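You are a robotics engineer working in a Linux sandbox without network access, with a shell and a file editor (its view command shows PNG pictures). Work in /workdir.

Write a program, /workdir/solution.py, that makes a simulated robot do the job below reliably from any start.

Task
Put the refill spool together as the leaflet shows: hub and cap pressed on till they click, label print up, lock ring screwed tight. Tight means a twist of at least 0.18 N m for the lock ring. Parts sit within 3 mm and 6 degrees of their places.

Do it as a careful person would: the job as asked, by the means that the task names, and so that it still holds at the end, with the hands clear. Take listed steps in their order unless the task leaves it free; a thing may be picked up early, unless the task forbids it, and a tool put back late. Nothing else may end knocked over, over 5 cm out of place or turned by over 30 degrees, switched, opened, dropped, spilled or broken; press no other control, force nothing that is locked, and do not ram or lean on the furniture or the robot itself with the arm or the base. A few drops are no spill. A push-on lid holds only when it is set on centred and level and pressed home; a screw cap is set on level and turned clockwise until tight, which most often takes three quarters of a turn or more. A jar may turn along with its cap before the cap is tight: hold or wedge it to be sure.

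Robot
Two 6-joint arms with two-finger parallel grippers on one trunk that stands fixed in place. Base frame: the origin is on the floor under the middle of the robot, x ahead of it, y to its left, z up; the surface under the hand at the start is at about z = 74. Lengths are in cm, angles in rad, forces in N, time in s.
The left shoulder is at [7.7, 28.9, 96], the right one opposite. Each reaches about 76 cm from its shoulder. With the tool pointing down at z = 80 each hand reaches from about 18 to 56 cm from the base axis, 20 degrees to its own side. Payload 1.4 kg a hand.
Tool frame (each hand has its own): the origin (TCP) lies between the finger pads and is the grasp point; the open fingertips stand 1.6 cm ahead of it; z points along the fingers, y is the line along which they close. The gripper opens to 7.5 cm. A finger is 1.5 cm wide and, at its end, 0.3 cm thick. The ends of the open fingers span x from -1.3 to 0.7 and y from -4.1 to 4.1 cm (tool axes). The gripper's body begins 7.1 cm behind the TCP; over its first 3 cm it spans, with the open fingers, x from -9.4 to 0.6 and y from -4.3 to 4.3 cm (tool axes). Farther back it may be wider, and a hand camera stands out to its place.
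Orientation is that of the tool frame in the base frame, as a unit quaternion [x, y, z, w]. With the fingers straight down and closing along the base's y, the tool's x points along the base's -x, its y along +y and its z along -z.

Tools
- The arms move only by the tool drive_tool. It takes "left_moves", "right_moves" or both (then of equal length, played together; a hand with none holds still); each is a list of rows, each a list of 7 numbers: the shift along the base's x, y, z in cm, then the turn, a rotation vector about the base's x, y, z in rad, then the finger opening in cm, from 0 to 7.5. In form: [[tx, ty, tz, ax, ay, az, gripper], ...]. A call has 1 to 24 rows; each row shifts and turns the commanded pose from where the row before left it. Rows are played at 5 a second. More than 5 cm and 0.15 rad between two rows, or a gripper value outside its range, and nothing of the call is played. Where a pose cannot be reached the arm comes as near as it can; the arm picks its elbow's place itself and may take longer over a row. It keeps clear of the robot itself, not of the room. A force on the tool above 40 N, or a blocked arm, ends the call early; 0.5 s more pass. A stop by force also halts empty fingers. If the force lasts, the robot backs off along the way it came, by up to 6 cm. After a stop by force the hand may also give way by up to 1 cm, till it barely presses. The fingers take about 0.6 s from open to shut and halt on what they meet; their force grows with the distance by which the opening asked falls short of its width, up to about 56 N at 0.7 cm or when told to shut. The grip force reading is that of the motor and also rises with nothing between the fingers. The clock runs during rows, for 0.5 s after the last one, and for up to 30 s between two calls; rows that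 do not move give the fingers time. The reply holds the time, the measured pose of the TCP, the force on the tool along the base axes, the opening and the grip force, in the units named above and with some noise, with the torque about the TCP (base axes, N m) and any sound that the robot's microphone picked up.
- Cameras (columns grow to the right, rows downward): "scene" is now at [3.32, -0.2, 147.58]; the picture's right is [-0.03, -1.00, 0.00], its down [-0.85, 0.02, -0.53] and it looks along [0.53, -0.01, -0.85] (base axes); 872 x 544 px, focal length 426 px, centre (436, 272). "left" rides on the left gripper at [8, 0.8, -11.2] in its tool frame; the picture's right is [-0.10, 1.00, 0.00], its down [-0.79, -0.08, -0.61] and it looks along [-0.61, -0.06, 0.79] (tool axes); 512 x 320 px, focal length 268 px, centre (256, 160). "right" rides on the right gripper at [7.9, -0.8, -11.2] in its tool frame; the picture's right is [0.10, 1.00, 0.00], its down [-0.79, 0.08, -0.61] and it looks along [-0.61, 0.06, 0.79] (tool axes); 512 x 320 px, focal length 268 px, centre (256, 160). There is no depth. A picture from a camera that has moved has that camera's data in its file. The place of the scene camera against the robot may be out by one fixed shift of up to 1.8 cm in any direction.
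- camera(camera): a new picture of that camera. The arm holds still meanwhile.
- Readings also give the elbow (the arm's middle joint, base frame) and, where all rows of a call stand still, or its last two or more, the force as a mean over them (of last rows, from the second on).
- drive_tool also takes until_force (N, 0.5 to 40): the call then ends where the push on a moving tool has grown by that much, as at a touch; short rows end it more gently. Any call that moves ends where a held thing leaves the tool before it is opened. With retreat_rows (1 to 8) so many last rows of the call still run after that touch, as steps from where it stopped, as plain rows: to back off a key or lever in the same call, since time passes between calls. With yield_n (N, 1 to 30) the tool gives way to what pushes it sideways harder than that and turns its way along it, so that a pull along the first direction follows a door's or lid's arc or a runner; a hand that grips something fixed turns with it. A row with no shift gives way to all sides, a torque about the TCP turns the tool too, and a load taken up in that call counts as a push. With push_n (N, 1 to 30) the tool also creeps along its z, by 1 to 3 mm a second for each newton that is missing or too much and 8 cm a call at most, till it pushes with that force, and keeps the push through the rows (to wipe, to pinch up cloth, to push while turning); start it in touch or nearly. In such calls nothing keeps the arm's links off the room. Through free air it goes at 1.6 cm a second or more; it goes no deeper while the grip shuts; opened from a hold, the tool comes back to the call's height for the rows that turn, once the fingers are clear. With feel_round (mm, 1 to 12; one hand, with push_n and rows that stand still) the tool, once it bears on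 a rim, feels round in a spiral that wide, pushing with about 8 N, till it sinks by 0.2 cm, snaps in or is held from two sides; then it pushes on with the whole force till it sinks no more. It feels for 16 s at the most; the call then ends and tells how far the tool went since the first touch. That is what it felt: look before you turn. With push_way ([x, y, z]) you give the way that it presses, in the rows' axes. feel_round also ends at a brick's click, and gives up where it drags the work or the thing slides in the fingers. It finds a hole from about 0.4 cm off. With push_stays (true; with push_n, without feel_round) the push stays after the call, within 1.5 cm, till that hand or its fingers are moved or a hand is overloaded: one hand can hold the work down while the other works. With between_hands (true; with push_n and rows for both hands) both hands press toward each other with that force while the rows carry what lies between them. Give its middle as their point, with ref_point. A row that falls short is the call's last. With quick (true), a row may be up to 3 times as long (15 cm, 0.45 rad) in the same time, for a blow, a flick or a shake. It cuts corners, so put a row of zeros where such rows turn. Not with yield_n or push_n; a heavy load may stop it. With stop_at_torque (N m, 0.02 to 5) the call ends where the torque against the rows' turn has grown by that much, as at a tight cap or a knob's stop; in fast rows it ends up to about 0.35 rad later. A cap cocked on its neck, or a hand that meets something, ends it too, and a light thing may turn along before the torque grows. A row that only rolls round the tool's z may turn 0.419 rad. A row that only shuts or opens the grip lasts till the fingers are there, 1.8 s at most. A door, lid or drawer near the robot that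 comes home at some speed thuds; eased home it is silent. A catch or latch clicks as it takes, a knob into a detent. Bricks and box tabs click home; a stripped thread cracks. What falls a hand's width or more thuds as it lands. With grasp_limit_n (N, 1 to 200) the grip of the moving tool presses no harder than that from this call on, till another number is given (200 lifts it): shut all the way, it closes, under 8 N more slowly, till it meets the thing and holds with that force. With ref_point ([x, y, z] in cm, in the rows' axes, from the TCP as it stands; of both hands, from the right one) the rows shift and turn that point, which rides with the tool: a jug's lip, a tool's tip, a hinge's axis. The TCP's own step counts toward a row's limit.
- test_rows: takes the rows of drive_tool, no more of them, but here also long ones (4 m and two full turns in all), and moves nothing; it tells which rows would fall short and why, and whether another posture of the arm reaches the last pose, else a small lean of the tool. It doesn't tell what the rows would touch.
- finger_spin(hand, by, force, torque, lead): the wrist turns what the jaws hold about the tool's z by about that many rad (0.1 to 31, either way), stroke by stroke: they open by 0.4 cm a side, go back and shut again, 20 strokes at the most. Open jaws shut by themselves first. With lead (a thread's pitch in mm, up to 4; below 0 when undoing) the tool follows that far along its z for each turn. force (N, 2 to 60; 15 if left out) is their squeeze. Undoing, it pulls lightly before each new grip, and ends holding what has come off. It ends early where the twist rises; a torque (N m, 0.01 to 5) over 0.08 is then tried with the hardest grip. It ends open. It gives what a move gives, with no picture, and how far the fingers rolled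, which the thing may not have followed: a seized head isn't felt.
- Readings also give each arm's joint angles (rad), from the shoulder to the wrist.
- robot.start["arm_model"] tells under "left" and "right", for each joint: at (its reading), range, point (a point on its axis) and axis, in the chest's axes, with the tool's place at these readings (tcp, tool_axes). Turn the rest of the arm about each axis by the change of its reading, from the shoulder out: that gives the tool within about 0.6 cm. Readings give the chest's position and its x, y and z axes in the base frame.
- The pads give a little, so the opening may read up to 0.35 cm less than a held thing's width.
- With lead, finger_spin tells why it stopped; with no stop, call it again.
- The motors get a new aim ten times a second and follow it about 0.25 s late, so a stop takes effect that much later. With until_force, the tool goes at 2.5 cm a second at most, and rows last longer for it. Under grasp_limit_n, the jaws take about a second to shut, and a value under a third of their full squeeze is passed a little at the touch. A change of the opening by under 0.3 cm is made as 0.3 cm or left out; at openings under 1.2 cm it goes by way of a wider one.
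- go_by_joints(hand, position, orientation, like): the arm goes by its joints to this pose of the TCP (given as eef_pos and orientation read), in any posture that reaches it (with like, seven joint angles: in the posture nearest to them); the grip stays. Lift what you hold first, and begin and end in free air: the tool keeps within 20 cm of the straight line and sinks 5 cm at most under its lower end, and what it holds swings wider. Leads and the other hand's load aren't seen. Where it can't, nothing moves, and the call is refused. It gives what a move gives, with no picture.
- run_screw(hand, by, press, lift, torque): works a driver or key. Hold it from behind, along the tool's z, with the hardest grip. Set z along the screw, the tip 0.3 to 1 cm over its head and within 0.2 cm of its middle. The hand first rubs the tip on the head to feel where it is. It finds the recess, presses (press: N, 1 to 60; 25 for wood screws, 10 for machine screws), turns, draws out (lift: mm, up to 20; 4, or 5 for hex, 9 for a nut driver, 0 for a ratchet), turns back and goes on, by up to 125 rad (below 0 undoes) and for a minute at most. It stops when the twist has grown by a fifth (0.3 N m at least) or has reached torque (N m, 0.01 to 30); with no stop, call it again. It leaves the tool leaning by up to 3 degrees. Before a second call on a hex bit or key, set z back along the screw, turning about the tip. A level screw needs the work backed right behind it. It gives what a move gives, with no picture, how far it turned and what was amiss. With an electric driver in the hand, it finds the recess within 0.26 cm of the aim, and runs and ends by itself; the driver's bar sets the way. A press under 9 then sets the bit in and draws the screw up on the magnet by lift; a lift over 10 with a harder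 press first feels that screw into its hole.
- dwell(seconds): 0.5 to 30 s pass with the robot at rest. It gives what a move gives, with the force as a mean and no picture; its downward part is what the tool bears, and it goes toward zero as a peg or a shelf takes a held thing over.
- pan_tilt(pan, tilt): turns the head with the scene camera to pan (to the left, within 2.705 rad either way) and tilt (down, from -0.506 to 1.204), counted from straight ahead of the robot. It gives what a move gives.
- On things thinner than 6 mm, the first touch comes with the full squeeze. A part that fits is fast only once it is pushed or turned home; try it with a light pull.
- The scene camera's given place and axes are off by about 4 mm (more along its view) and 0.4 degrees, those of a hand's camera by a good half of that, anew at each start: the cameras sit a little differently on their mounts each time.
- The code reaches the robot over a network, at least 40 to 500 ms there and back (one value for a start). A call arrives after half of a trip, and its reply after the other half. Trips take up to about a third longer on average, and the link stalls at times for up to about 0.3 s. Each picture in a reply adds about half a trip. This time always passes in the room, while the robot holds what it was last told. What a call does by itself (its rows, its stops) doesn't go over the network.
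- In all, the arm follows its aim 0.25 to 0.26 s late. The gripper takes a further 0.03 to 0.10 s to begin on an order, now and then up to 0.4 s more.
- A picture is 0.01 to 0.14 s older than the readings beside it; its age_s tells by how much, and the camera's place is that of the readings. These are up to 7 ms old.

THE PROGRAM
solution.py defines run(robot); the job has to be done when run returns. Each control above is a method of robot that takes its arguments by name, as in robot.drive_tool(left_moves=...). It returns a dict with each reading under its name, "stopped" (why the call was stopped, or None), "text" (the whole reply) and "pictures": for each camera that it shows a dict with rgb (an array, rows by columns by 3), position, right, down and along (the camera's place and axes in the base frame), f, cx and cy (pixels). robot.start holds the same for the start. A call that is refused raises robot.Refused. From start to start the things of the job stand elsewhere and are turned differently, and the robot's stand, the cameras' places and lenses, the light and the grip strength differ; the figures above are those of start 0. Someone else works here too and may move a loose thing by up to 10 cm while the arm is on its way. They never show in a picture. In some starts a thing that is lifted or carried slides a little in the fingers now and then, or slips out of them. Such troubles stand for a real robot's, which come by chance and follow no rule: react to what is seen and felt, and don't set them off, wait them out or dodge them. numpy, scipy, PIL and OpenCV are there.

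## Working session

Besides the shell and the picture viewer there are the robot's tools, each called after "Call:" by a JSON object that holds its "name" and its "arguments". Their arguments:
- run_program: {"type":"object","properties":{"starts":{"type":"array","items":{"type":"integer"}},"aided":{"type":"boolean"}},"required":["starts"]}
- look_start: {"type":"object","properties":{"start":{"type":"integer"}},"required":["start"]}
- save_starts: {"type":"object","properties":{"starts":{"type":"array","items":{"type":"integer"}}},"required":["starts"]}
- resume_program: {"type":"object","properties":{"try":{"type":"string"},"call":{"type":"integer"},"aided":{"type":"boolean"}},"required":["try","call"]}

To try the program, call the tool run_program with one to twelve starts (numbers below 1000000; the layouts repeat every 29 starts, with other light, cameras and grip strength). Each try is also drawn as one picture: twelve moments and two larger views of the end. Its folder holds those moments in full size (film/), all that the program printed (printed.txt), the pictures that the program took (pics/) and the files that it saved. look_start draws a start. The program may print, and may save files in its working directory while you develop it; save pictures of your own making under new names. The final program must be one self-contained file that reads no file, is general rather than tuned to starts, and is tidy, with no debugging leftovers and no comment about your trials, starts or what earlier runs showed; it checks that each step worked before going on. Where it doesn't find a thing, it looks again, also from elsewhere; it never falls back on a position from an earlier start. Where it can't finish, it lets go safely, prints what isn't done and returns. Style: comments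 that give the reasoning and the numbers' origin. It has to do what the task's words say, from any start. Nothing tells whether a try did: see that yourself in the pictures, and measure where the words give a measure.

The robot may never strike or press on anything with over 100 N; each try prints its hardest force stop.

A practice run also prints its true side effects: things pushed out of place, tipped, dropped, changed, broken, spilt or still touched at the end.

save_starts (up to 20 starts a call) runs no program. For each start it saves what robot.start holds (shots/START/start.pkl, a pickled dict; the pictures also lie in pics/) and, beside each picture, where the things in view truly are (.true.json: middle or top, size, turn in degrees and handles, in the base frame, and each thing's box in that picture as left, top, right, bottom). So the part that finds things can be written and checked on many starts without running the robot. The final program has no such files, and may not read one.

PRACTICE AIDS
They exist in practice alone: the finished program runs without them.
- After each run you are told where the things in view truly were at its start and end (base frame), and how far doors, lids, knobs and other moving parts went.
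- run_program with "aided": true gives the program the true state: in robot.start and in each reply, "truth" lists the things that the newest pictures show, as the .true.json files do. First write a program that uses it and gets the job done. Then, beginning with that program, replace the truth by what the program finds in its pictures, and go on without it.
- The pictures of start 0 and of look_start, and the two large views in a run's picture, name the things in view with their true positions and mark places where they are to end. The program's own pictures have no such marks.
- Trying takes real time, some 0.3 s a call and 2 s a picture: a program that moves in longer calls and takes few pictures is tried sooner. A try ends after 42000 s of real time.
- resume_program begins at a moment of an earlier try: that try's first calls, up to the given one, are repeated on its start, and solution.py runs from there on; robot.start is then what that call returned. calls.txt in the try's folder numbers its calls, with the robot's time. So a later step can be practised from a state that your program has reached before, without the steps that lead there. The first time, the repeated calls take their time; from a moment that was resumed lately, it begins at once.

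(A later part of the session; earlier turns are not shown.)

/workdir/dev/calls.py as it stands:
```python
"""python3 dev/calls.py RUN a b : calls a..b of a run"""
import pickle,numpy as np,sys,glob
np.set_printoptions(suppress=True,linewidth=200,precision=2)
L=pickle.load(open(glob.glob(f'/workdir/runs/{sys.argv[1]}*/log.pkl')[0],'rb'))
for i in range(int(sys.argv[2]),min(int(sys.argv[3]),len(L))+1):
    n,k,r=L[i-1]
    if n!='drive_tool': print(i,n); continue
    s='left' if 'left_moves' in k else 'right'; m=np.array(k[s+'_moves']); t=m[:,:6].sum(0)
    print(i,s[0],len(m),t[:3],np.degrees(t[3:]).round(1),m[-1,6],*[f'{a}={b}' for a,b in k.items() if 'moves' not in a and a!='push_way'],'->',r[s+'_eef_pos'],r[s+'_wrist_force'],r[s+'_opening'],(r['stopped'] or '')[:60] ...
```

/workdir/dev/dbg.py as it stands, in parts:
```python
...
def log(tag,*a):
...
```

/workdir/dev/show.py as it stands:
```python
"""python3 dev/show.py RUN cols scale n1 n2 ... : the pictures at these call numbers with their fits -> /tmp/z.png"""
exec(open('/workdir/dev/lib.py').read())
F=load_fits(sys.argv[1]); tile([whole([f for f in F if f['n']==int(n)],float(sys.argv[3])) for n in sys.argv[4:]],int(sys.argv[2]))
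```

Call:
{"name": "run_program", "arguments": {"starts": [0,1,3,4,5,6], "aided": true}}

```text
start 0: the program ran to its end; ended at 287 s after 228 calls; force stops 0; side effects: none; picture: runs/025_start0/film.png
truly, at the start (base frame, cm): lower flange middle [49.5, 4.4, 74.6], turned -85.0 degrees; filament refill middle [55.0, 38.2, 76.2], turned -91.0 degrees; upper flange middle [56.2, -20.4, 76.4], turned -94.0 degrees; label ring middle [45.3, -31.7, 76.3], turned -94.0 degrees; desiccant cartridge middle [54.4, 22.0, 76.8], turned 5.0 degrees; refill hub middle [44.0, 32.1, 77.2], turned 135.0 degrees; lock ring middle [43.4, -22.7, 75.1], turned 89.0 degrees; hub cap middle [53.2, -30.6, 75.3], turned 91.0 degrees; flange tray middle [51.9, -25.0, 75.1], turned -94.0 degrees; refill tray middle [51.9, 33.7, 74.6], turned -91.0 degrees
truly, at the end (base frame, cm): lower flange middle [34.8, 2.5, 74.6], turned -39.0 degrees; filament refill middle [34.7, 2.5, 76.2], turned -132.0 degrees; upper flange middle [34.8, 2.4, 78.4], turned -42.0 degrees; label ring middle [27.9, 10.9, 74.3], turned -129.0 degrees; refill hub middle [34.8, 2.5, 77.2], turned 87.0 degrees; lock ring middle [43.4, -22.7, 75.1], turned 89.0 degrees; hub cap middle [53.2, -30.6, 75.3], turned 91.0 degrees; refill tray middle [51.9, 33.7, 74.6], turned -91.0 degrees; flange tray middle [51.9, -25.0, 75.1], turned -94.0 degrees; near end flap middle [40.0, 78.5, 74.1], turned to 150.0 degrees (shut 0.0, open 170.0)
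truly, parts that move: near end flap turns from 0 (shut) to 170 (open) degrees: 150 at the start, 150 to 150 on the way, 150 at the end
SETBACK 228 the right arm was stopped: stopped in row 19 (right hand): the held thing left the tool; the commanded pose is now the measured one

start 1: the program ran to its end; ended at 181 s after 137 calls; force stops 0; side effects: rs coil is still touched; picture: runs/025_start1/film.png
truly, at the start (base frame, cm): lower flange middle [51.5, 14.3, 74.6], turned 171.0 degrees; filament refill middle [61.9, 42.9, 76.2], turned -88.0 degrees; upper flange middle [61.5, -18.7, 76.4], turned -89.0 degrees; label ring middle [51.5, -30.9, 76.3], turned -89.0 degrees; desiccant cartridge middle [54.9, 31.1, 76.8], turned 1.0 degrees; refill hub middle [48.2, 38.2, 77.2], turned -24.0 degrees; lock ring middle [43.3, -3.0, 74.7], turned 154.0 degrees; hub cap middle [61.1, -34.6, 75.3], turned -53.0 degrees; flange tray middle [57.6, -23.6, 75.1], turned -89.0 degrees; refill tray middle [56.1, 41.4, 74.6], turned -87.0 degrees
truly, at the end (base frame, cm): lower flange middle [29.4, 3.1, 74.6], turned 145.0 degrees; filament refill middle [29.3, 2.6, 82.9], turned -140.0 degrees; upper flange middle [61.5, -18.7, 76.4], turned -89.0 degrees; label ring middle [51.5, -30.9, 76.3], turned -89.0 degrees; desiccant cartridge middle [54.9, 31.1, 76.8], turned 1.0 degrees; hub cap middle [61.1, -34.6, 75.3], turned -53.0 degrees; flange tray middle [57.6, -23.6, 75.1], turned -89.0 degrees
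SETBACK 137 the lower flange is not in sight

start 3: the program ran to its end; ended at 862 s after 598 calls; force stops 0; side effects: none; picture: runs/025_start3/film.png
truly, at the start (base frame, cm): lower flange middle [50.5, 5.2, 74.6], turned 67.0 degrees; filament refill middle [52.6, 47.9, 76.2], turned -86.0 degrees; upper flange middle [53.9, -15.5, 76.4], turned -87.0 degrees; label ring middle [44.3, -28.0, 76.3], turned -87.0 degrees; desiccant cartridge middle [50.8, 36.0, 76.8], turned -102.0 degrees; refill hub middle [41.4, 40.3, 77.2], turned 79.0 degrees; lock ring middle [40.2, -10.9, 75.1], turned 152.0 degrees; hub cap middle [65.0, -31.5, 75.2], turned -103.0 degrees; flange tray middle [50.1, -20.5, 75.1], turned -87.0 degrees; refill tray middle [49.9, 43.2, 74.6], turned -86.0 degrees
truly, at the end (base frame, cm): lower flange middle [29.8, 6.7, 74.6], turned 61.0 degrees; filament refill middle [29.8, 6.6, 76.2], turned -113.0 degrees; upper flange middle [29.9, 6.7, 78.4], turned 46.0 degrees; label ring middle [29.9, 6.7, 78.7], turned 33.0 degrees; desiccant cartridge middle [29.8, 6.8, 76.8], turned -166.0 degrees; refill hub middle [29.8, 6.7, 77.2], turned 90.0 degrees; lock ring middle [29.8, 6.7, 79.5], turned -44.0 degrees; hub cap middle [29.8, 6.7, 80.3], turned -36.0 degrees; refill tray middle [49.9, 43.2, 74.6], turned -86.0 degrees; near end flap middle [40.0, 83.5, 74.1], turned to 150.0 degrees (shut 0.0, open 170.0)
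truly, parts that move: near end flap turns from 0 (shut) to 170 (open) degrees: 150 at the start, 150 to 150 on the way, 150 at the end
DONE

start 4: the program ran to its end; ended at 323 s after 287 calls; force stops 0; side effects: none; picture: runs/025_start4/film.png
truly, at the start (base frame, cm): lower flange middle [50.5, 4.2, 74.6], turned -170.0 degrees; filament refill middle [55.9, 36.7, 76.2], turned -93.0 degrees; upper flange middle [56.7, -29.4, 76.4], turned -97.0 degrees; label ring middle [45.0, -40.0, 76.3], turned -97.0 degrees; desiccant cartridge middle [53.0, 27.1, 76.8], turned 39.0 degrees; refill hub middle [43.3, 30.9, 77.2], turned 178.0 degrees; lock ring middle [40.2, -10.5, 74.7], turned 23.0 degrees; hub cap middle [63.3, -11.7, 74.9], turned 162.0 degrees; refill tray middle [52.7, 32.4, 74.6], turned -93.0 degrees; flange tray middle [52.1, -33.6, 75.1], turned -97.0 degrees
truly, at the end (base frame, cm): lower flange middle [31.0, 2.6, 74.6], turned -109.0 degrees; filament refill middle [31.1, 2.7, 76.2], turned -164.0 degrees; upper flange middle [30.9, 2.5, 78.4], turned 10.0 degrees; label ring middle [31.1, 2.6, 78.7], turned -27.0 degrees; desiccant cartridge middle [53.0, 27.1, 76.8], turned 39.0 degrees; refill hub middle [31.0, 2.6, 77.2], turned 127.0 degrees; lock ring middle [31.0, 2.5, 79.5], turned 44.0 degrees; hub cap middle [63.3, -11.7, 74.9], turned 162.0 degrees; refill tray middle [52.7, 32.4, 74.6], turned -93.0 degrees; near end flap middle [40.0, 73.5, 74.1], turned to 150.0 degrees (shut 0.0, open 170.0); flange tray middle [52.1, -33.6, 75.1], turned -97.0 degrees
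truly, parts that move: near end flap turns from 0 (shut) to 170 (open) degrees: 150 at the start, 150 to 150 on the way, 150 at the end
SETBACK 287 the fingers missed the lock ring

start 5: the program ran to its end; ended at 216 s after 174 calls; force stops 0; side effects: none; picture: runs/025_start5/film.png
truly, at the start (base frame, cm): lower flange middle [49.8, 6.9, 74.6], turned 0.0 degrees; filament refill middle [56.4, 42.7, 76.2], turned 73.0 degrees; upper flange middle [55.0, -25.4, 76.4], turned -92.0 degrees; label ring middle [44.5, -37.1, 76.3], turned -92.0 degrees; desiccant cartridge middle [52.9, 26.9, 76.8], turned -145.0 degrees; refill hub middle [44.3, 27.6, 77.2], turned -86.0 degrees; lock ring middle [37.1, -8.8, 74.7], turned 178.0 degrees; hub cap middle [60.4, -40.1, 75.3], turned -77.0 degrees; flange tray middle [50.9, -30.1, 75.1], turned -92.0 degrees; refill tray middle [50.8, 35.5, 74.6], turned -86.0 degrees
truly, at the end (base frame, cm): lower flange middle [31.1, 5.4, 74.6], turned 19.0 degrees; filament refill middle [31.0, 5.3, 76.2], turned 46.0 degrees; upper flange middle [55.0, -26.0, 76.4], turned -93.0 degrees; label ring middle [44.5, -37.1, 76.3], turned -92.0 degrees; desiccant cartridge middle [52.9, 26.9, 76.8], turned -145.0 degrees; refill hub middle [31.1, 5.4, 77.2], turned -127.0 degrees; lock ring middle [37.1, -8.8, 74.7], turned 178.0 degrees; hub cap middle [60.4, -40.1, 75.3], turned -77.0 degrees; flange tray middle [50.9, -30.1, 75.1], turned -92.0 degrees; refill tray middle [50.9, 35.5, 74.6], turned -87.0 degrees; near end flap middle [40.0, 78.5, 74.1], turned to 150.0 degrees (shut 0.0, open 170.0); refill spool leaflet middle [77.5, 5.0, 87.3], turned -90.0 degrees
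truly, parts that move: near end flap turns from 0 (shut) to 170 (open) degrees: 150 at the start, 150 to 150 on the way, 150 at the end
SETBACK 174 the fingers missed the upper flange

start 6: the program ran to its end; ended at 69 s after 49 calls; force stops 0; side effects: none; picture: runs/025_start6/film.png
truly, at the start (base frame, cm): lower flange middle [49.7, -2.2, 74.6], turned -93.0 degrees; filament refill middle [57.3, 35.2, 76.2], turned 16.0 degrees; upper flange middle [56.0, -25.7, 76.4], turned -90.0 degrees; label ring middle [45.8, -37.7, 76.3], turned -90.0 degrees; desiccant cartridge middle [51.6, 18.0, 76.8], turned 6.0 degrees; refill hub middle [43.6, 35.0, 77.2], turned 56.0 degrees; lock ring middle [30.5, -21.7, 74.7], turned -41.0 degrees; hub cap middle [56.1, -36.5, 75.3], turned 2.0 degrees; refill tray middle [51.4, 28.0, 74.6], turned -88.0 degrees; near end flap middle [40.0, 73.5, 74.1], turned to 150.0 degrees (shut 0.0, open 170.0); flange tray middle [52.0, -30.5, 75.1], turned -90.0 degrees
truly, at the end (base frame, cm): lower flange middle [49.3, -2.6, 74.6], turned -92.0 degrees; filament refill middle [57.3, 35.2, 76.2], turned 16.0 degrees; upper flange middle [56.0, -25.7, 76.4], turned -90.0 degrees; label ring middle [45.8, -37.7, 76.3], turned -90.0 degrees; desiccant cartridge middle [51.6, 18.0, 76.8], turned 6.0 degrees; refill hub middle [43.6, 35.0, 77.2], turned 56.0 degrees; lock ring middle [30.5, -21.7, 74.7], turned -41.0 degrees; refill spool leaflet middle [77.6, 0.2, 87.3], turned -90.0 degrees; flange tray middle [52.0, -30.5, 75.1], turned -90.0 degrees; refill tray middle [51.4, 28.0, 74.6], turned -88.0 degrees; near end flap middle [40.0, 73.5, 74.1], turned to 150.0 degrees (shut 0.0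, open 170.0)
truly, parts that move: near end flap turns from 0 (shut) to 170 (open) degrees: 150 at the start, 150 to 150 on the way, 150 at the end
SETBACK 49 the right arm was stopped: stopped in row 1 (right hand): the held thing left the tool; the commanded pose is now the measured one
```

```bash
cd /workdir; grep -h "aim\|HEARD" runs/025*/debug.txt | cut -c1-130; echo; tail -5 runs/025_start0/debug.txt | cut -c1-170; python3 dev/calls.py 025_start0 220 228; echo;  tail -4 runs/025_start6/debug.txt | cut -c1-170; python3 dev/calls.py 025_start6 42 49
```

```text
 94 l aim hub believed [ 0.02 -0.06  1.23] true [ 0.2 -0.1  1.2] err 0.18 lean [ 0.08 -0.  ] t1
99 HEARD snap
149 l aim refill believed [-0.02  0.06  5.8 ] true [0.3 0.3 5.1] err 0.40 lean [ 2.83 -3.42] t4
194 r aim upper  believed [-0.05  0.15  2.25] true [-0.1  0.4  0.5] err 0.26 lean [-2.71  8.99] t11
 88 l aim hub believed [-0.06  0.03  1.25] true [-0.1  0.   1.3] err 0.05 lean [ 0.31 -0.5 ] t1
94 HEARD snap
128 l aim refill believed [-0.04  0.06  5.92] true [-0.2 -0.3  5.7] err 0.39 lean [ 0.43 -0.71] t1
 94 l aim hub believed [ 0.03 -0.02  1.02] true [ 0.  -0.1  1.1] err 0.08 lean [ 0.33 -0.33] t1
99 HEARD snap
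137 l aim refill believed [-0.01  0.04  6.16] true [-0.2 -0.1  6. ] err 0.24 lean [ 0.98 -0.69] t1
190 r aim upper  believed [-0.17  0.11  2.2 ] true [-0.4  0.1  0.7] err 0.23 lean [-7.7  5.2] t10
236 r aim label  believed [-0.12  0.11  1.77] true [-0.3  0.2  1. ] err 0.20 lean [-7.1   5.95] t9
274 r aim lock r believed [-0.08 -0.05  1.77] true [0.1 0.1 1.7] err 0.24 lean [0.36 0.12] t1
505 l aim desicc believed [-0.05  0.06  6.09] true [0.  0.  5.9] err 0.08 lean [ 0.81 -0.56] t1
550 r aim cap believed [0.   0.08 1.2 ] true [ 0.  -0.1  1.2] err 0.18 lean [0.11 0.  ] t2
568 r aim cap believed [0.09 0.12 1.19] true [0.1 0.  1.2] err 0.12 lean [0.78 1.26] t3
589 HEARD snap
 90 l aim hub believed [-0.04 -0.05  1.05] true [ 0.  -0.2  1.1] err 0.16 lean [0.4  0.01] t1
95 HEARD snap
136 l aim refill believed [-0.07  0.02  6.08] true [-0.1 -0.3  5.8] err 0.32 lean [ 1.5 -0.6] t2
188 r aim upper  believed [-0.19  0.15  1.92] true [-0.4  0.   0.2] err 0.25 lean [-7.88  4.57] t9
229 r aim label  believed [-0.22  0.17  1.86] true [-0.3  0.   1.1] err 0.19 lean [-6.17  6.76] t9
270 r aim lock r believed [-0.08  0.04  1.62] true [0.1 0.1 1.4] err 0.19 lean [1.11 1.24] t2
 84 l aim hub believed [-0.09 -0.01  1.07] true [-0.2 -0.1  1.1] err 0.14 lean [ 0.09 -0.12] t1
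90 HEARD snap
138 l aim refill believed [ 0.01 -0.03  5.95] true [0.3 0.2 5.2] err 0.37 lean [ 2.97 -3.34] t4

220 r state [-0.02 -0.01 -0.27] p[ 44.58 -37.58  77.37] F[-1.8  0.3  3.5] Tz 0.03 op 3.27 gf 0.1 
222 r state [-0.05 -0.02 -0.2 ] p[ 44.55 -37.59  77.44] F[-2.4  0.3 -0.4] Tz -0.01 op 3.27 gf 0.9 
223 r shut p[ 44.56 -37.58  77.43] F[-0.8  0.3  0.7] Tz -0.02 op 2.13 gf 10.2 
224 r shut p[ 44.56 -37.59  77.43] F[-1.4 -0.2  0.9] Tz 0.01 op 2.13 gf 10.7 
226 r load label  true [ 45.6 -31.9  78.5] t1 s0.97 [ 45.04 -34.52  78.4 ] lean[-0.07 -0.37]
220 r 1 [ 0.03 -0.01 -0.17] [ 0.  -0.  -0.1] 3.3 -> [45.19, -35.28, 77.7] [-1.8, 0.3, 3.5] 3.27  
221 r 3 [0.  0.  0.5] [0. 0. 0.] 3.3 -> [45.18, -35.27, 77.74] [-1.7, 0.0, 2.2] 3.27  
222 r 3 [0.   0.   0.31] [0. 0. 0.] 3.3 -> [45.16, -35.29, 77.77] [-2.4, 0.3, -0.4] 3.27  
223 r 2 [0. 0. 0.] [0. 0. 0.] 0.0 grasp_limit_n=7 -> [45.17, -35.28, 77.76] [-0.8, 0.3, 0.7] 2.13  
224 r 2 [0. 0. 0.] [0. 0. 0.] 0.0 grasp_limit_n=12 -> [45.17, -35.29, 77.76] [-1.4, -0.2, 0.9] 2.13  
225 r 4 [ 0.58 -0.08  3.67] [-0.2 -1.5  0. ] 0.0 -> [45.48, -35.32, 80.29] [-0.1, 0.7, -0.4] 2.13  
226 camera
227 r 2 [0.   0.   3.66] [0. 0. 0.] 0.0 -> [45.53, -35.31, 83.96] [-1.6, 0.0, -1.0] 2.17  
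228 r 19 [-14.75  41.4    0.58] [-1.9 -0.8 52. ] 0.0 -> [31.22, 5.94, 85.83] [1.0, 1.3, -0.8] 1.06 stopped in row 19 (right hand): the held thing left the tool 

 36 r spot lower  true [49.7 -2.2 74. ] t0 s0.73 [51.56 -2.46 74.32] lean[-1.1   0.35]
 45 r grasp [ 0.57  0.21 -1.  ] -0.04 [-0.01 -0.11 -0.03]
 46 r shut p[51.22 -2.67 76.27] F[-0.4  0.7  1.1] Tz 0.01 op 3.85 gf 6.8 
 47 r shut p[51.22 -2.66 76.26] F[-0.7  0.1  1.5] Tz 0.0 op 3.77 gf 47.9 
42 r 1 [-0.14  0.   -0.16] [-0.1  0.3  0.1] 6.0 -> [49.72, -2.78, 77.56] [-0.8, -0.3, 0.6] 6.0  
43 r 1 [-0.05  0.01 -0.61] [-0.1  0.2  0.1] 6.0 -> [49.74, -2.76, 77.09] [-2.7, -2.3, 0.5] 6.0  
44 r 1 [-0.06 -0.   -0.38] [-0.1  0.2  0.1] 6.0 -> [49.7, -2.7, 76.86] [2.2, 1.5, -0.2] 6.0  
45 r 1 [-0.03 -0.04 -0.53] [-0.1  0.2  0. ] 6.0 -> [49.63, -2.88, 76.3] [-2.0, -0.6, 1.0] 6.0  
46 r 2 [0. 0. 0.] [0. 0. 0.] 0.0 grasp_limit_n=7 -> [49.57, -2.8, 76.05] [-0.4, 0.7, 1.1] 3.85  
47 r 2 [0. 0. 0.] [0. 0. 0.] 0.0 grasp_limit_n=200 -> [49.57, -2.79, 76.04] [-0.7, 0.1, 1.5] 3.77  
48 r 4 [0.37 0.23 3.75] [ 0.7 -1.1 -0. ] 0.0 -> [49.26, -3.05, 77.61] [-0.5, 0.4, -0.7] 2.95  
49 r 3 [0.21 0.2  0.65] [ 0.7 -1.  -0. ] 0.0 -> [49.52, -2.89, 78.28] [-0.1, 1.0, 0.1] 0.0 stopped in row 1 (right hand): the held thing left the tool; 
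```

```bash
cd /workdir && tail -4 runs/025_start1/debug.txt | cut -c1-170; echo; tail -12 runs/025_start4/debug.txt | cut -c1-190; python3 dev/calls.py 025_start4 276 287; echo; tail -8 runs/025_start5/debug.txt | cut -c1-170; python3 dev/calls.py 025_start5 162 174
```

```text
128 l aim refill believed [-0.04  0.06  5.92] true [-0.2 -0.3  5.7] err 0.39 lean [ 0.43 -0.71] t1
134 l state 1.38 p[27.14  0.78 82.29] F[-2.4  2.4  3.4] Tz 0.08 op 3.67 gf 56.5 
137 l load refill true [29.3  2.6 80.7] t3 s0.94 [30.73  3.26 81.33] lean[ 1.62 -2.14]
137 l spot lower  true [29.4  3.1 74. ] t0 s0.30 [30.92  3.51 74.1 ] lean[-0.01 -0.02]

261 r load lock r true [ 40.3 -10.6  76. ] t0 s0.93 [ 41.71 -10.66  76.43] lean[-0.39 -0.83]
265 r load lock r true [31.2  3.1 83.1] t1 s0.86 [32.69  2.81 83.71] lean[ 0.04 -0.13]
265 r spot upper  true [31.3  3.2 78.2] t0 s0.92 [32.84  3.01 78.66] lean[0.21 0.04]
265 r neck hub true [31.2  3.2 74.4] t0 s0.91 [32.89  3.08 74.85] lean[0.01 0.  ]
267 r load lock r true [31.4  3.5 81.5] t1 s0.83 [32.95  3.26 82.05] lean[0.48 0.13]
267 r spot upper  true [31.3  3.2 78.2] t0 s0.93 [32.83  2.97 78.65] lean[ 0.22 -0.09]
267 r neck hub true [31.2  3.2 74.4] t0 s0.78 [32.88  3.05 74.85] lean[0.01 0.  ]
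270 r aim lock r believed [-0.08  0.04  1.62] true [0.1 0.1 1.4] err 0.19 lean [1.11 1.24] t2
272 r state -0.09 p[32.88  3.14 82.53] F[-0.7 -1.3 -0.3] Tz -0.01 op 5.36 gf 58.1 
278 r spot upper  true [31.   2.9 78.2] t0 s0.93 [32.83  2.68 78.57] lean[ 0.1  -0.15]
278 r neck hub true [31.1  3.  74.4] t0 s0.43 [32.92  2.75 74.76] lean[ 0.02 -0.  ]
278 r ring lock r true [30.6  2.7 78.7] t17 s0.61 [33.12  2.63 80.42] lean[-3.27 -2.83] [ 0.25 -0.13  1.25] [ 0.29 -0.05  1.85]
276 r 2 [-0.2  -0.2  -0.33] [-0.1 -1.7  0.3] 7.5 -> [31.62, 2.94, 84.85] [1.4, 3.8, -0.2] 7.46  
277 r 1 [-0.05  0.02 -0.34] [-0.2 -0.4 -0.1] 7.5 -> [31.5, 2.96, 84.64] [-0.1, 0.5, -0.7] 7.46  
278 camera
279 r 1 [ 0.08 -0.33  0.  ] [-0.2 -0.1 -0.2] 7.5 -> [31.52, 2.87, 84.6] [0.3, 0.3, -0.2] 7.46  
280 r 1 [ 0.19 -0.22  0.03] [ 0.1  0.1 -0.2] 7.5 -> [31.66, 2.75, 84.61] [1.0, 1.8, 0.1] 7.46  
281 r 2 [ 0.04 -0.23 -0.81] [-0.8  0.6 -0.2] 7.5 -> [31.65, 2.46, 84.33] [-2.4, -2.6, -0.6] 7.46  
282 r 2 [ 0.07  0.03 -0.58] [-0.2  0.2 -0. ] 7.5 -> [31.83, 2.57, 84.2] [-0.4, -0.8, 1.3] 7.46  
283 r 1 [-0.02 -0.   -0.4 ] [-0.2  0.3  0. ] 7.5 -> [31.9, 2.66, 83.85] [-0.1, 0.1, 0.6] 7.46  
284 r 1 [-0.07 -0.07 -0.12] [-0.2  0.2  0. ] 7.5 -> [31.84, 2.61, 83.73] [-1.1, 0.7, -0.2] 7.46  
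285 r 1 [-0.03 -0.02 -0.5 ] [-0.3  0.3 -0. ] 7.5 -> [31.77, 2.46, 83.15] [-1.0, -0.8, -0.2] 7.46  
286 r 2 [ 0.04  0.11 -0.47] [ 0.   0.1 -0. ] 7.5 -> [31.85, 2.55, 82.75] [0.0, -0.6, 0.8] 7.46  
287 r 2 [0. 0. 0.] [0. 0. 0.] 0.0 grasp_limit_n=12 -> [31.89, 2.52, 82.49] [0.4, -0.6, -0.8] 0.0  

153 l STEP upper  true [ 55.  -25.4  76.2] t0
159 r spot upper  true [ 55.  -25.4  76.2] t0 s0.83 [ 55.46 -25.83  75.94] lean[-0.33 -0.45]
163 r spot upper  true [ 55.  -25.4  76.2] t0 s0.81 [ 55.53 -26.05  75.87] lean[-0.31 -0.48]
169 r grasp [-0.15  0.   -1.  ] 0.01 [-0.03  0.04  0.01]
171 r state [ 0.23 -0.   -0.21] p[ 55.1  -30.55  77.27] F[ 3.9 -0.1  3.7] Tz 0.0 op 6.1 gf 0.1 
172 r state [0.22 0.03 0.14] p[ 55.09 -30.52  77.62] F[-3.9 -0.6 -0.1] Tz -0.03 op 6.1 gf 0.1 
173 r shut p[ 55.04 -30.5   77.73] F[-3.6 -0.1  0.7] Tz -0.01 op 0.0 gf 0.0 
174 r shut p[ 55.04 -30.5   77.73] F[-4.5  1.  -0.3] Tz 0.03 op 0.0 gf 0.0 
162 r 2 [0.46 0.09 0.67] [-0.1 -1.2  0.1] 6.1 -> [54.72, -29.78, 79.9] [1.8, 0.5, -0.6] 6.1  
163 camera
164 r 2 [-0.01 -0.14 -0.49] [0.  0.2 0. ] 6.1 -> [54.79, -29.83, 80.06] [-2.3, 1.2, 1.0] 6.1  
165 r 1 [-0.07 -0.08 -0.4 ] [-0.   0.3 -0. ] 6.1 -> [54.4, -29.97, 79.11] [-2.9, 0.4, 0.5] 6.1  
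166 r 2 [ 0.29  0.01 -0.15] [-0.1 -0.6  0. ] 6.1 -> [54.91, -30.07, 79.41] [-3.0, 0.0, -0.3] 6.1  
167 r 1 [-0.15  0.08 -0.4 ] [-0.1  0.5  0.1] 6.1 -> [54.77, -29.93, 78.98] [-5.0, -0.4, 0.6] 6.1  
168 r 1 [-0.04 -0.01 -0.45] [-0.   0.3  0. ] 6.1 -> [54.82, -29.91, 78.48] [3.5, 0.2, -0.8] 6.1  
169 r 1 [-0.08 -0.03 -0.4 ] [-0.   0.3  0.1] 6.1 -> [54.66, -29.91, 78.09] [-5.7, -0.2, 0.5] 6.1  
170 r 1 [ 0.04 -0.03 -0.2 ] [-0. -0.  0.] 6.1 -> [54.73, -29.92, 78.05] [-3.6, 0.4, 0.6] 6.1  
171 r 1 [-0.01 -0.02 -0.29] [-0.1  0.1  0.1] 6.1 -> [54.92, -29.95, 77.87] [3.9, -0.1, 3.7] 6.1  
172 r 3 [0.   0.   0.53] [0. 0. 0.] 6.1 -> [54.91, -29.92, 78.22] [-3.9, -0.6, -0.1] 6.1  
173 r 2 [0. 0. 0.] [0. 0. 0.] 0.0 grasp_limit_n=7 -> [54.86, -29.9, 78.33] [-3.6, -0.1, 0.7] 0.0  
174 r 2 [0. 0. 0.] [0. 0. 0.] 0.0 grasp_limit_n=200 -> [54.86, -29.9, 78.33] [-4.5, 1.0, -0.3] 0.0  
```

```bash
cd /workdir && python3 - <<'EOF'
import pickle
for d,a,b,name in(('runs/025_start0',222,228,'label ring'),('runs/025_start6',44,49,'lower flange'),('runs/025_start4',268,287,'lock ring')):
    L=pickle.load(open(d+'/log.pkl','rb'))
    for i in range(a,b+1):
        r=L[i-1][2]; T={t['name']:t for t in r.get('truth') or []}; t=T.get(name); h=T.get('refill hub')
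        print(i,t and (t['centre'],t['tilt']),h and h['centre'],r.get('right_eef_pos'),r.get('right_opening'),r.get('right_grip_force'),r.get('heard') or '')
EOF
python3 dev/show.py 025_start0 2 1.2 226; cp /tmp/z.png /tmp/z1.png; ls runs/025_start0/film
```

```text
222 ([45.3, -31.8, 76.3], 0) [34.8, 2.5, 77.2] [45.16, -35.29, 77.77] 3.27 0.9 
223 ([45.3, -31.8, 76.3], 0) [34.8, 2.5, 77.2] [45.17, -35.28, 77.76] 2.13 10.2 
224 ([45.3, -31.8, 76.3], 0) [34.8, 2.5, 77.2] [45.17, -35.29, 77.76] 2.13 10.7 
225 ([45.6, -31.9, 78.7], 1) [34.8, 2.5, 77.2] [45.48, -35.32, 80.29] 2.13 10.8 
226 ([45.6, -31.9, 78.7], 1) [34.8, 2.5, 77.2] None None None 
227 ([45.7, -31.9, 82.4], 1) [34.8, 2.5, 77.2] [45.53, -35.31, 83.96] 2.17 10.8 
228 ([27.9, 10.9, 74.3], 3) [34.8, 2.5, 77.2] [31.22, 5.94, 85.83] 1.06 0.0 
44 ([49.7, -2.2, 74.6], 0) [43.6, 35.0, 77.2] [49.7, -2.7, 76.86] 6.0 0.0 
45 ([49.7, -2.2, 74.6], 0) [43.6, 35.0, 77.2] [49.63, -2.88, 76.3] 6.0 0.1 
46 ([49.7, -2.3, 74.6], 0) [43.6, 35.0, 77.2] [49.57, -2.8, 76.05] 3.85 6.8 
47 ([49.7, -2.2, 74.6], 0) [43.6, 35.0, 77.2] [49.57, -2.79, 76.04] 3.77 47.9 
48 ([49.3, -2.6, 74.7], 0) [43.6, 35.0, 77.2] [49.26, -3.05, 77.61] 2.95 0.1 
49 ([49.3, -2.6, 74.6], 0) [43.6, 35.0, 77.2] [49.52, -2.89, 78.28] 0.0 40.7 
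268 ([31.3, 3.3, 81.7], 1) [31.2, 3.2, 77.2] [31.46, 3.17, 83.4] 5.36 58.2 
269 ([31.3, 3.3, 81.3], 2) [31.2, 3.2, 77.2] [31.44, 3.09, 82.96] 5.36 57.9 
270 ([31.3, 3.3, 81.0], 2) [31.2, 3.2, 77.2] [31.53, 3.12, 82.76] 5.36 58.4 
271 ([31.4, 3.4, 81.0], 2) [31.2, 3.2, 77.2] [31.6, 3.2, 82.75] 5.36 58.5 
272 ([31.3, 3.3, 80.7], 2) [31.2, 3.2, 77.2] [31.55, 3.06, 82.44] 5.36 58.1 
273 ([30.6, 2.7, 80.2], 17) [31.1, 3.0, 77.2] [31.56, 3.1, 82.4] 7.46 0.1 
274 ([30.6, 2.7, 80.2], 17) [31.1, 3.0, 77.2] [31.46, 2.96, 85.66] 7.46 0.0 
275 ([30.6, 2.7, 80.2], 17) [31.1, 3.0, 77.2] [31.84, 3.11, 85.32] 7.46 0.0 
276 ([30.6, 2.7, 80.2], 17) [31.1, 3.0, 77.2] [31.62, 2.94, 84.85] 7.46 0.1 
277 ([30.6, 2.7, 80.2], 17) [31.1, 3.0, 77.2] [31.5, 2.96, 84.64] 7.46 0.0 
278 ([30.6, 2.7, 80.2], 17) [31.1, 3.0, 77.2] None None None 
279 ([30.6, 2.7, 80.2], 17) [31.1, 3.0, 77.2] [31.52, 2.87, 84.6] 7.46 0.0 
280 ([30.6, 2.7, 80.2], 17) [31.1, 3.0, 77.2] [31.66, 2.75, 84.61] 7.46 0.1 
281 ([30.6, 2.7, 80.2], 17) [31.1, 3.0, 77.2] [31.65, 2.46, 84.33] 7.46 0.0 
282 ([30.6, 2.7, 80.2], 17) [31.1, 3.0, 77.2] [31.83, 2.57, 84.2] 7.46 0.0 
283 ([30.6, 2.7, 80.2], 17) [31.1, 3.0, 77.2] [31.9, 2.66, 83.85] 7.46 0.0 
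284 ([30.6, 2.7, 80.2], 17) [31.1, 3.0, 77.2] [31.84, 2.61, 83.73] 7.46 0.1 
285 ([30.6, 2.7, 80.2], 17) [31.1, 3.0, 77.2] [31.77, 2.46, 83.15] 7.46 0.1 
286 ([30.6, 2.7, 80.2], 17) [31.1, 3.0, 77.2] [31.85, 2.55, 82.75] 7.46 0.0 
287 ([31.0, 2.5, 79.5], 0) [31.0, 2.6, 77.2] [31.89, 2.52, 82.49] 0.0 0.1 
00_0s.png
01_15s.png
02_39s.png
03_56s.png
04_74s.png
05_98s.png
06_120s.png
07_149s.png
08_177s.png
09_207s.png
10_256s.png
11_287s.png
```

View /workdir/runs/025_start0/film.png

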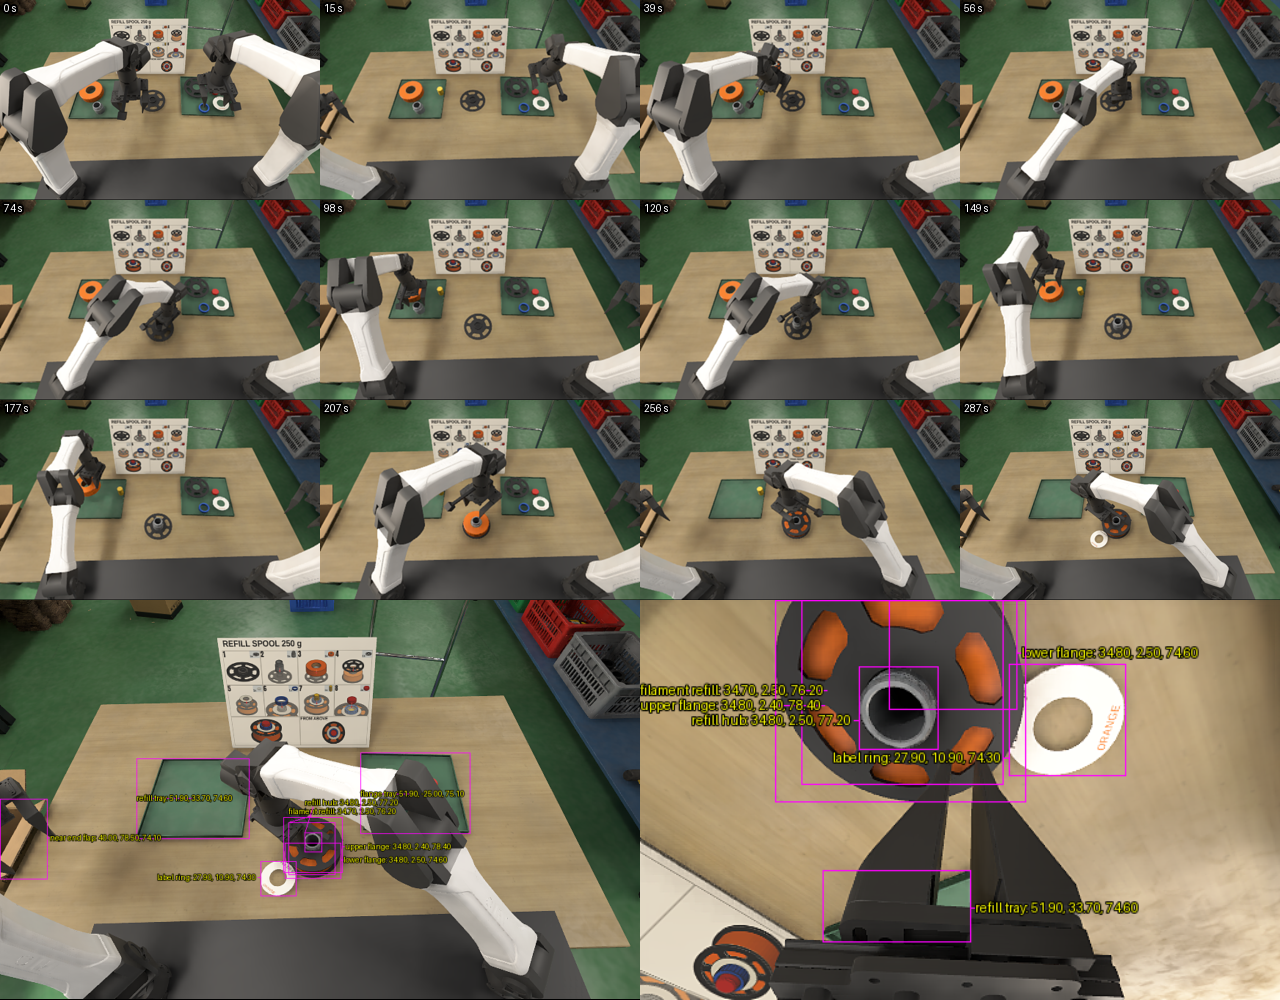

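```bash
cd /workdir && ls && wc -l src/*.py dev/*.py && cat src/0*.py src/10_geom.py src/20_parts.py
```

```text
__pycache__
dev
pics
runs
shots
solution.py
src
start0
   88 src/10_geom.py
  132 src/20_parts.py
  262 src/30_vision.py
  270 src/40_arm.py
  349 src/50_job.py
  248 src/60_steps.py
    5 dev/build.py
    9 dev/calls.py
   33 dev/calsec.py
   60 dev/dbg.py
   54 dev/e1.py
    9 dev/e2.py
   15 dev/e3.py
   21 dev/joints.py
   24 dev/kin0.py
   47 dev/lib.py
   11 dev/rel.py
   12 dev/sheet.py
    3 dev/show.py
  121 dev/vis0.py
 1773 total
from collections import namedtuple
from itertools import product

import cv2
import numpy as np
from scipy.spatial.transform import Rotation

UP = np.array([0., 0., 1.])


def unit(v):
    v = np.asarray(v, float)
    return v / np.maximum(np.linalg.norm(v, axis=-1, keepdims=True), 1e-9)


def turn(rotvec):
    return Rotation.from_rotvec(np.array(rotvec, float)).as_matrix()


def rotvec(R):
    return Rotation.from_matrix(R).as_rotvec()


def swing(a, b):
    """The smallest rotation that takes direction a to direction b."""
    a, b = unit(a), unit(b)
    axis = np.cross(a, b)
    return turn(unit(axis) * np.arctan2(np.linalg.norm(axis), a @ b))


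def angle(a, b):
    return float(np.arccos(np.clip(unit(a) @ unit(b), -1, 1)))


def wrap(a, period=2 * np.pi):
    return (a + period / 2) % period - period / 2


def heading(a):
    return np.array([np.cos(a), np.sin(a), 0.])


class Pose:
    """A rigid placement; A @ B chains two of them, A(points) places points."""

    def __init__(self, p=(0, 0, 0), R=None):
        self.p = np.array(p, float)
        self.R = np.eye(3) if R is None else np.array(R, float)

    def __matmul__(self, other):
        return Pose(self(other.p), self.R @ other.R)

    def __call__(self, points):
        return np.asarray(points, float) @ self.R.T + self.p

    @property
    def inv(self):
        return Pose(-self.p @ self.R, self.R.T)

    @property
    def axis(self):
        return self.R[:, 2]

    @property
    def spin(self):
        return float(np.arctan2(self.R[1, 0], self.R[0, 0]))

    def moved(self, shift):
        return Pose(self.p + shift, self.R)

    def raised(self, height):
        return self.moved(self.axis * height)

    def spun(self, a):
        return Pose(self.p, self.R @ turn(UP * a))


def between(a, b, share):
    return Pose(a.p + share * (b.p - a.p), turn(share * rotvec(b.R @ a.R.T)) @ a.R)


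def polar(r, a, z):
    r, a, z = np.broadcast_arrays(r, a, z)
    return np.stack([r * np.cos(a), r * np.sin(a), z], -1).astype(float)


def dot(a, b):
    return (a * b).sum(-1)


# ---------------------------------------------------------------------------
# The parts. All are round: each is its half section, (radius, height) in cm,
# measured from close pictures of the hand cameras.
# ---------------------------------------------------------------------------

# A flange has six windows, one every 60 degrees: radius, half angle (rad).
WINDOW = np.array([(4.0, .27), (4.35, .384), (5.4, .384), (5.8, .302)])
SECTOR = np.pi / 3


def in_window(points):
    r = np.hypot(points[..., 0], points[..., 1])
    a = abs(wrap(np.arctan2(points[..., 1], points[..., 0]), SECTOR))
    return a < np.interp(r, *WINDOW.T, left=-1, right=-1)


class Part:
    """A solid of revolution; its frame is at the middle of its underside."""

    def __init__(self, name, colour, section, creases=(), windows=False):
        self.name, self.colour = name, colour
        self.section = np.array(section, float)     # counter-clockwise
        self.creases = creases    # corners that also show by their shading
        self.windows = windows
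        self.radius, self.height = self.section.max(0)
        self.faces = list(zip(self.section, np.roll(self.section, -1, 0)))
        self.normals = np.array([unit([b[1] - a[1], a[0] - b[0]])
                                 for a, b in self.faces])

    def hides(self, points, eye):
        """Which points have this solid between them and the eye."""
        d = eye - points
        first = .06 / np.linalg.norm(d, axis=1)
        hit = np.zeros(len(points), bool)
        for (r0, z0), (r1, z1) in self.faces:
            if z0 == z1:
                t = (z0 - points[:, 2]) / np.where(d[:, 2] == 0, 1e-9, d[:, 2])
                q = points + t[:, None] * d
                r = np.hypot(q[:, 0], q[:, 1])
                on = (t > first) & (t < 1) & ((r - r0) * (r - r1) <= 0)
                hit |= on & ~in_window(q) if self.windows else on
            elif r0 or r1:
                slope = (r1 - r0) / (z1 - z0)
                r, dr = r0 + slope * (points[:, 2] - z0), slope * d[:, 2]
                a = dot(d[:, :2], d[:, :2]) - dr ** 2 + 1e-9
                b = dot(points[:, :2], d[:, :2]) - r * dr
                disc = b ** 2 - a * (dot(points[:, :2], points[:, :2]) - r ** 2)
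                for sign in (-1, 1):
                    t = (sign * np.sqrt(abs(disc)) - b) / a
                    z = points[:, 2] + t * d[:, 2]
                    hit |= ((disc > 0) & (t > first) & (t < 1)
                            & ((z - z0) * (z - z1) <= 0))
        return hit

    def edges(self, eye, windows=True):
        """Points of the edges seen from the eye: place, tangent, outward."""
        found = []
        for k, (r, z) in enumerate(self.section):
            n0, n1 = self.normals[k - 1], self.normals[k]
            if r == 0 or n0[0] * n1[1] - n0[1] * n1[0] < -.01:
                continue
            a = np.linspace(0, 2 * np.pi, int(np.clip(20 * r, 56, 120)), endpoint=False)
            at, n0, n1 = polar(r, a, z), polar(n0[0], a, n0[1]), polar(n1[0], a, n1[1])
            front0, front1 = dot(eye - at, n0) > 0, dot(eye - at, n1) > 0
            keep = (front0 != front1) | (front0 & (k in self.creases))
            found.append((at[keep], polar(1, a + np.pi / 2, 0)[keep], unit(n0 + n1)[keep]))
        far, bearing = np.hypot(eye[0], eye[1]), np.arctan2(eye[1], eye[0])
        for (r0, z0), (r1, z1) in self.faces:
            if r0 == r1 and z1 - z0 > .5 and far > 1.05 * r0:
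                z = np.arange(z0 + .1, z1 - .05, .2)
                for a in bearing + np.array([-1, 1]) * np.arccos(r0 / far):
                    found.append((polar(r0, a, z), np.tile(UP, (len(z), 1)), polar(1, a, 0 * z)))
        if self.windows and windows:
            found += self.window_edges(eye)
        at, along, out = (np.concatenate(x) for x in zip(*found))
        seen = ~self.hides(at + .03 * out, eye)
        return at[seen], along[seen], out[seen]

    @staticmethod
    def window_edges(eye):
        """A wall that faces the eye ends at the plate's underside."""
        corners = np.r_[WINDOW * [1, -1], WINDOW[::-1]]
        found = []
        for a, b in zip(corners, np.roll(corners, -1, 0)):
            n = int(np.linalg.norm(polar(*a, 0) - polar(*b, 0)) / .35)
            q = a + (np.arange(n)[:, None] + .5) / n * (b - a)
            q = np.concatenate([q + [0, k * SECTOR] for k in range(6)])
            at = polar(*q.T, 0)
            along = unit(polar(*(q + .01 * (b - a)).T, 0) - at)
            out = np.cross(UP, along)
            front = dot(eye - at, out) > 0
            at[:, 2] = np.where(front, 0, PLATE)
            found.append((at, along, unit(out + np.where(front, -1, 1)[:, None] * UP)))
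        return found

    def surface(self, eye):
        """Points spread over the faces seen from the eye."""
        a = np.arange(10) * np.pi / 5
        found = []
        for (p0, p1), n in zip(self.faces, self.normals):
            count = int(np.ceil(np.linalg.norm(p1 - p0) / 1.5 - .17))
            for k in range(count):
                r, z = p0 + (p1 - p0) * (k + .5) / count
                if not (self.windows and WINDOW[0, 0] - .3 < r < WINDOW[-1, 0] + .3):
                    at, out = polar(r, a + k, z), polar(n[0], a + k, n[1])
                    found.append((at + .02 * out)[dot(unit(eye - at), out) > .15])
        at = np.concatenate(found)
        return at[~self.hides(at, eye)]


PLATE = .4                  # thickness of a flange
LOWER = Part("lower flange", "dark", [
    (0, 0), (7, 0), (7, PLATE), (1.92, PLATE), (1.92, 1.02), (1.72, 1.2),
    (1.6, 1.2), (1.6, PLATE), (0, PLATE)], windows=True)
HUB = Part("hub", "grey", [
    (2.0, 0), (2.5, 0), (2.5, 3.42), (2.3, 3.6), (1.99, 3.6), (1.99, 5.46), (1.82, 5.6),
    (1.54, 5.6), (1.54, .85), (2.0, .85)], creases=(7,))
REFILL = Part("refill", "orange", [
    (2.58, 0), (6.0, 0), (6.2, .2), (6.2, 3.38), (6.0, 3.6), (2.89, 3.6), (2.58, 3.6)],
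    creases=(5, 6))
UPPER = Part("upper flange", "dark", [
    (2.1, 0), (7, 0), (7, PLATE), (2.1, PLATE)], windows=True)
LABEL = Part("label ring", "white", [(2.09, 0), (4.2, 0), (4.2, .2), (2.09, .2)])
RING = Part("lock ring", "blue", [(2.07, 0), (2.74, 0), (2.74, 1.4), (2.06, 1.4)], creases=(2, 3))
CARTRIDGE = Part("desiccant cartridge", "yellow", [
    (0, 0), (1.3, 0), (1.45, .15), (1.45, 4.68), (1.33, 4.8), (0, 4.8)])
CAP = Part("cap", "red", [
    (0, 0), (1.4, 0), (1.52, .12), (1.52, .6), (1.9, .6), (1.9, 1.65), (1.75, 1.8), (0, 1.8)],
    creases=(5,))
PARTS = (LOWER, HUB, REFILL, UPPER, LABEL, RING, CARTRIDGE, CAP)   # the leaflet's ordercat: 'src/0*.py': No such file or directory
```

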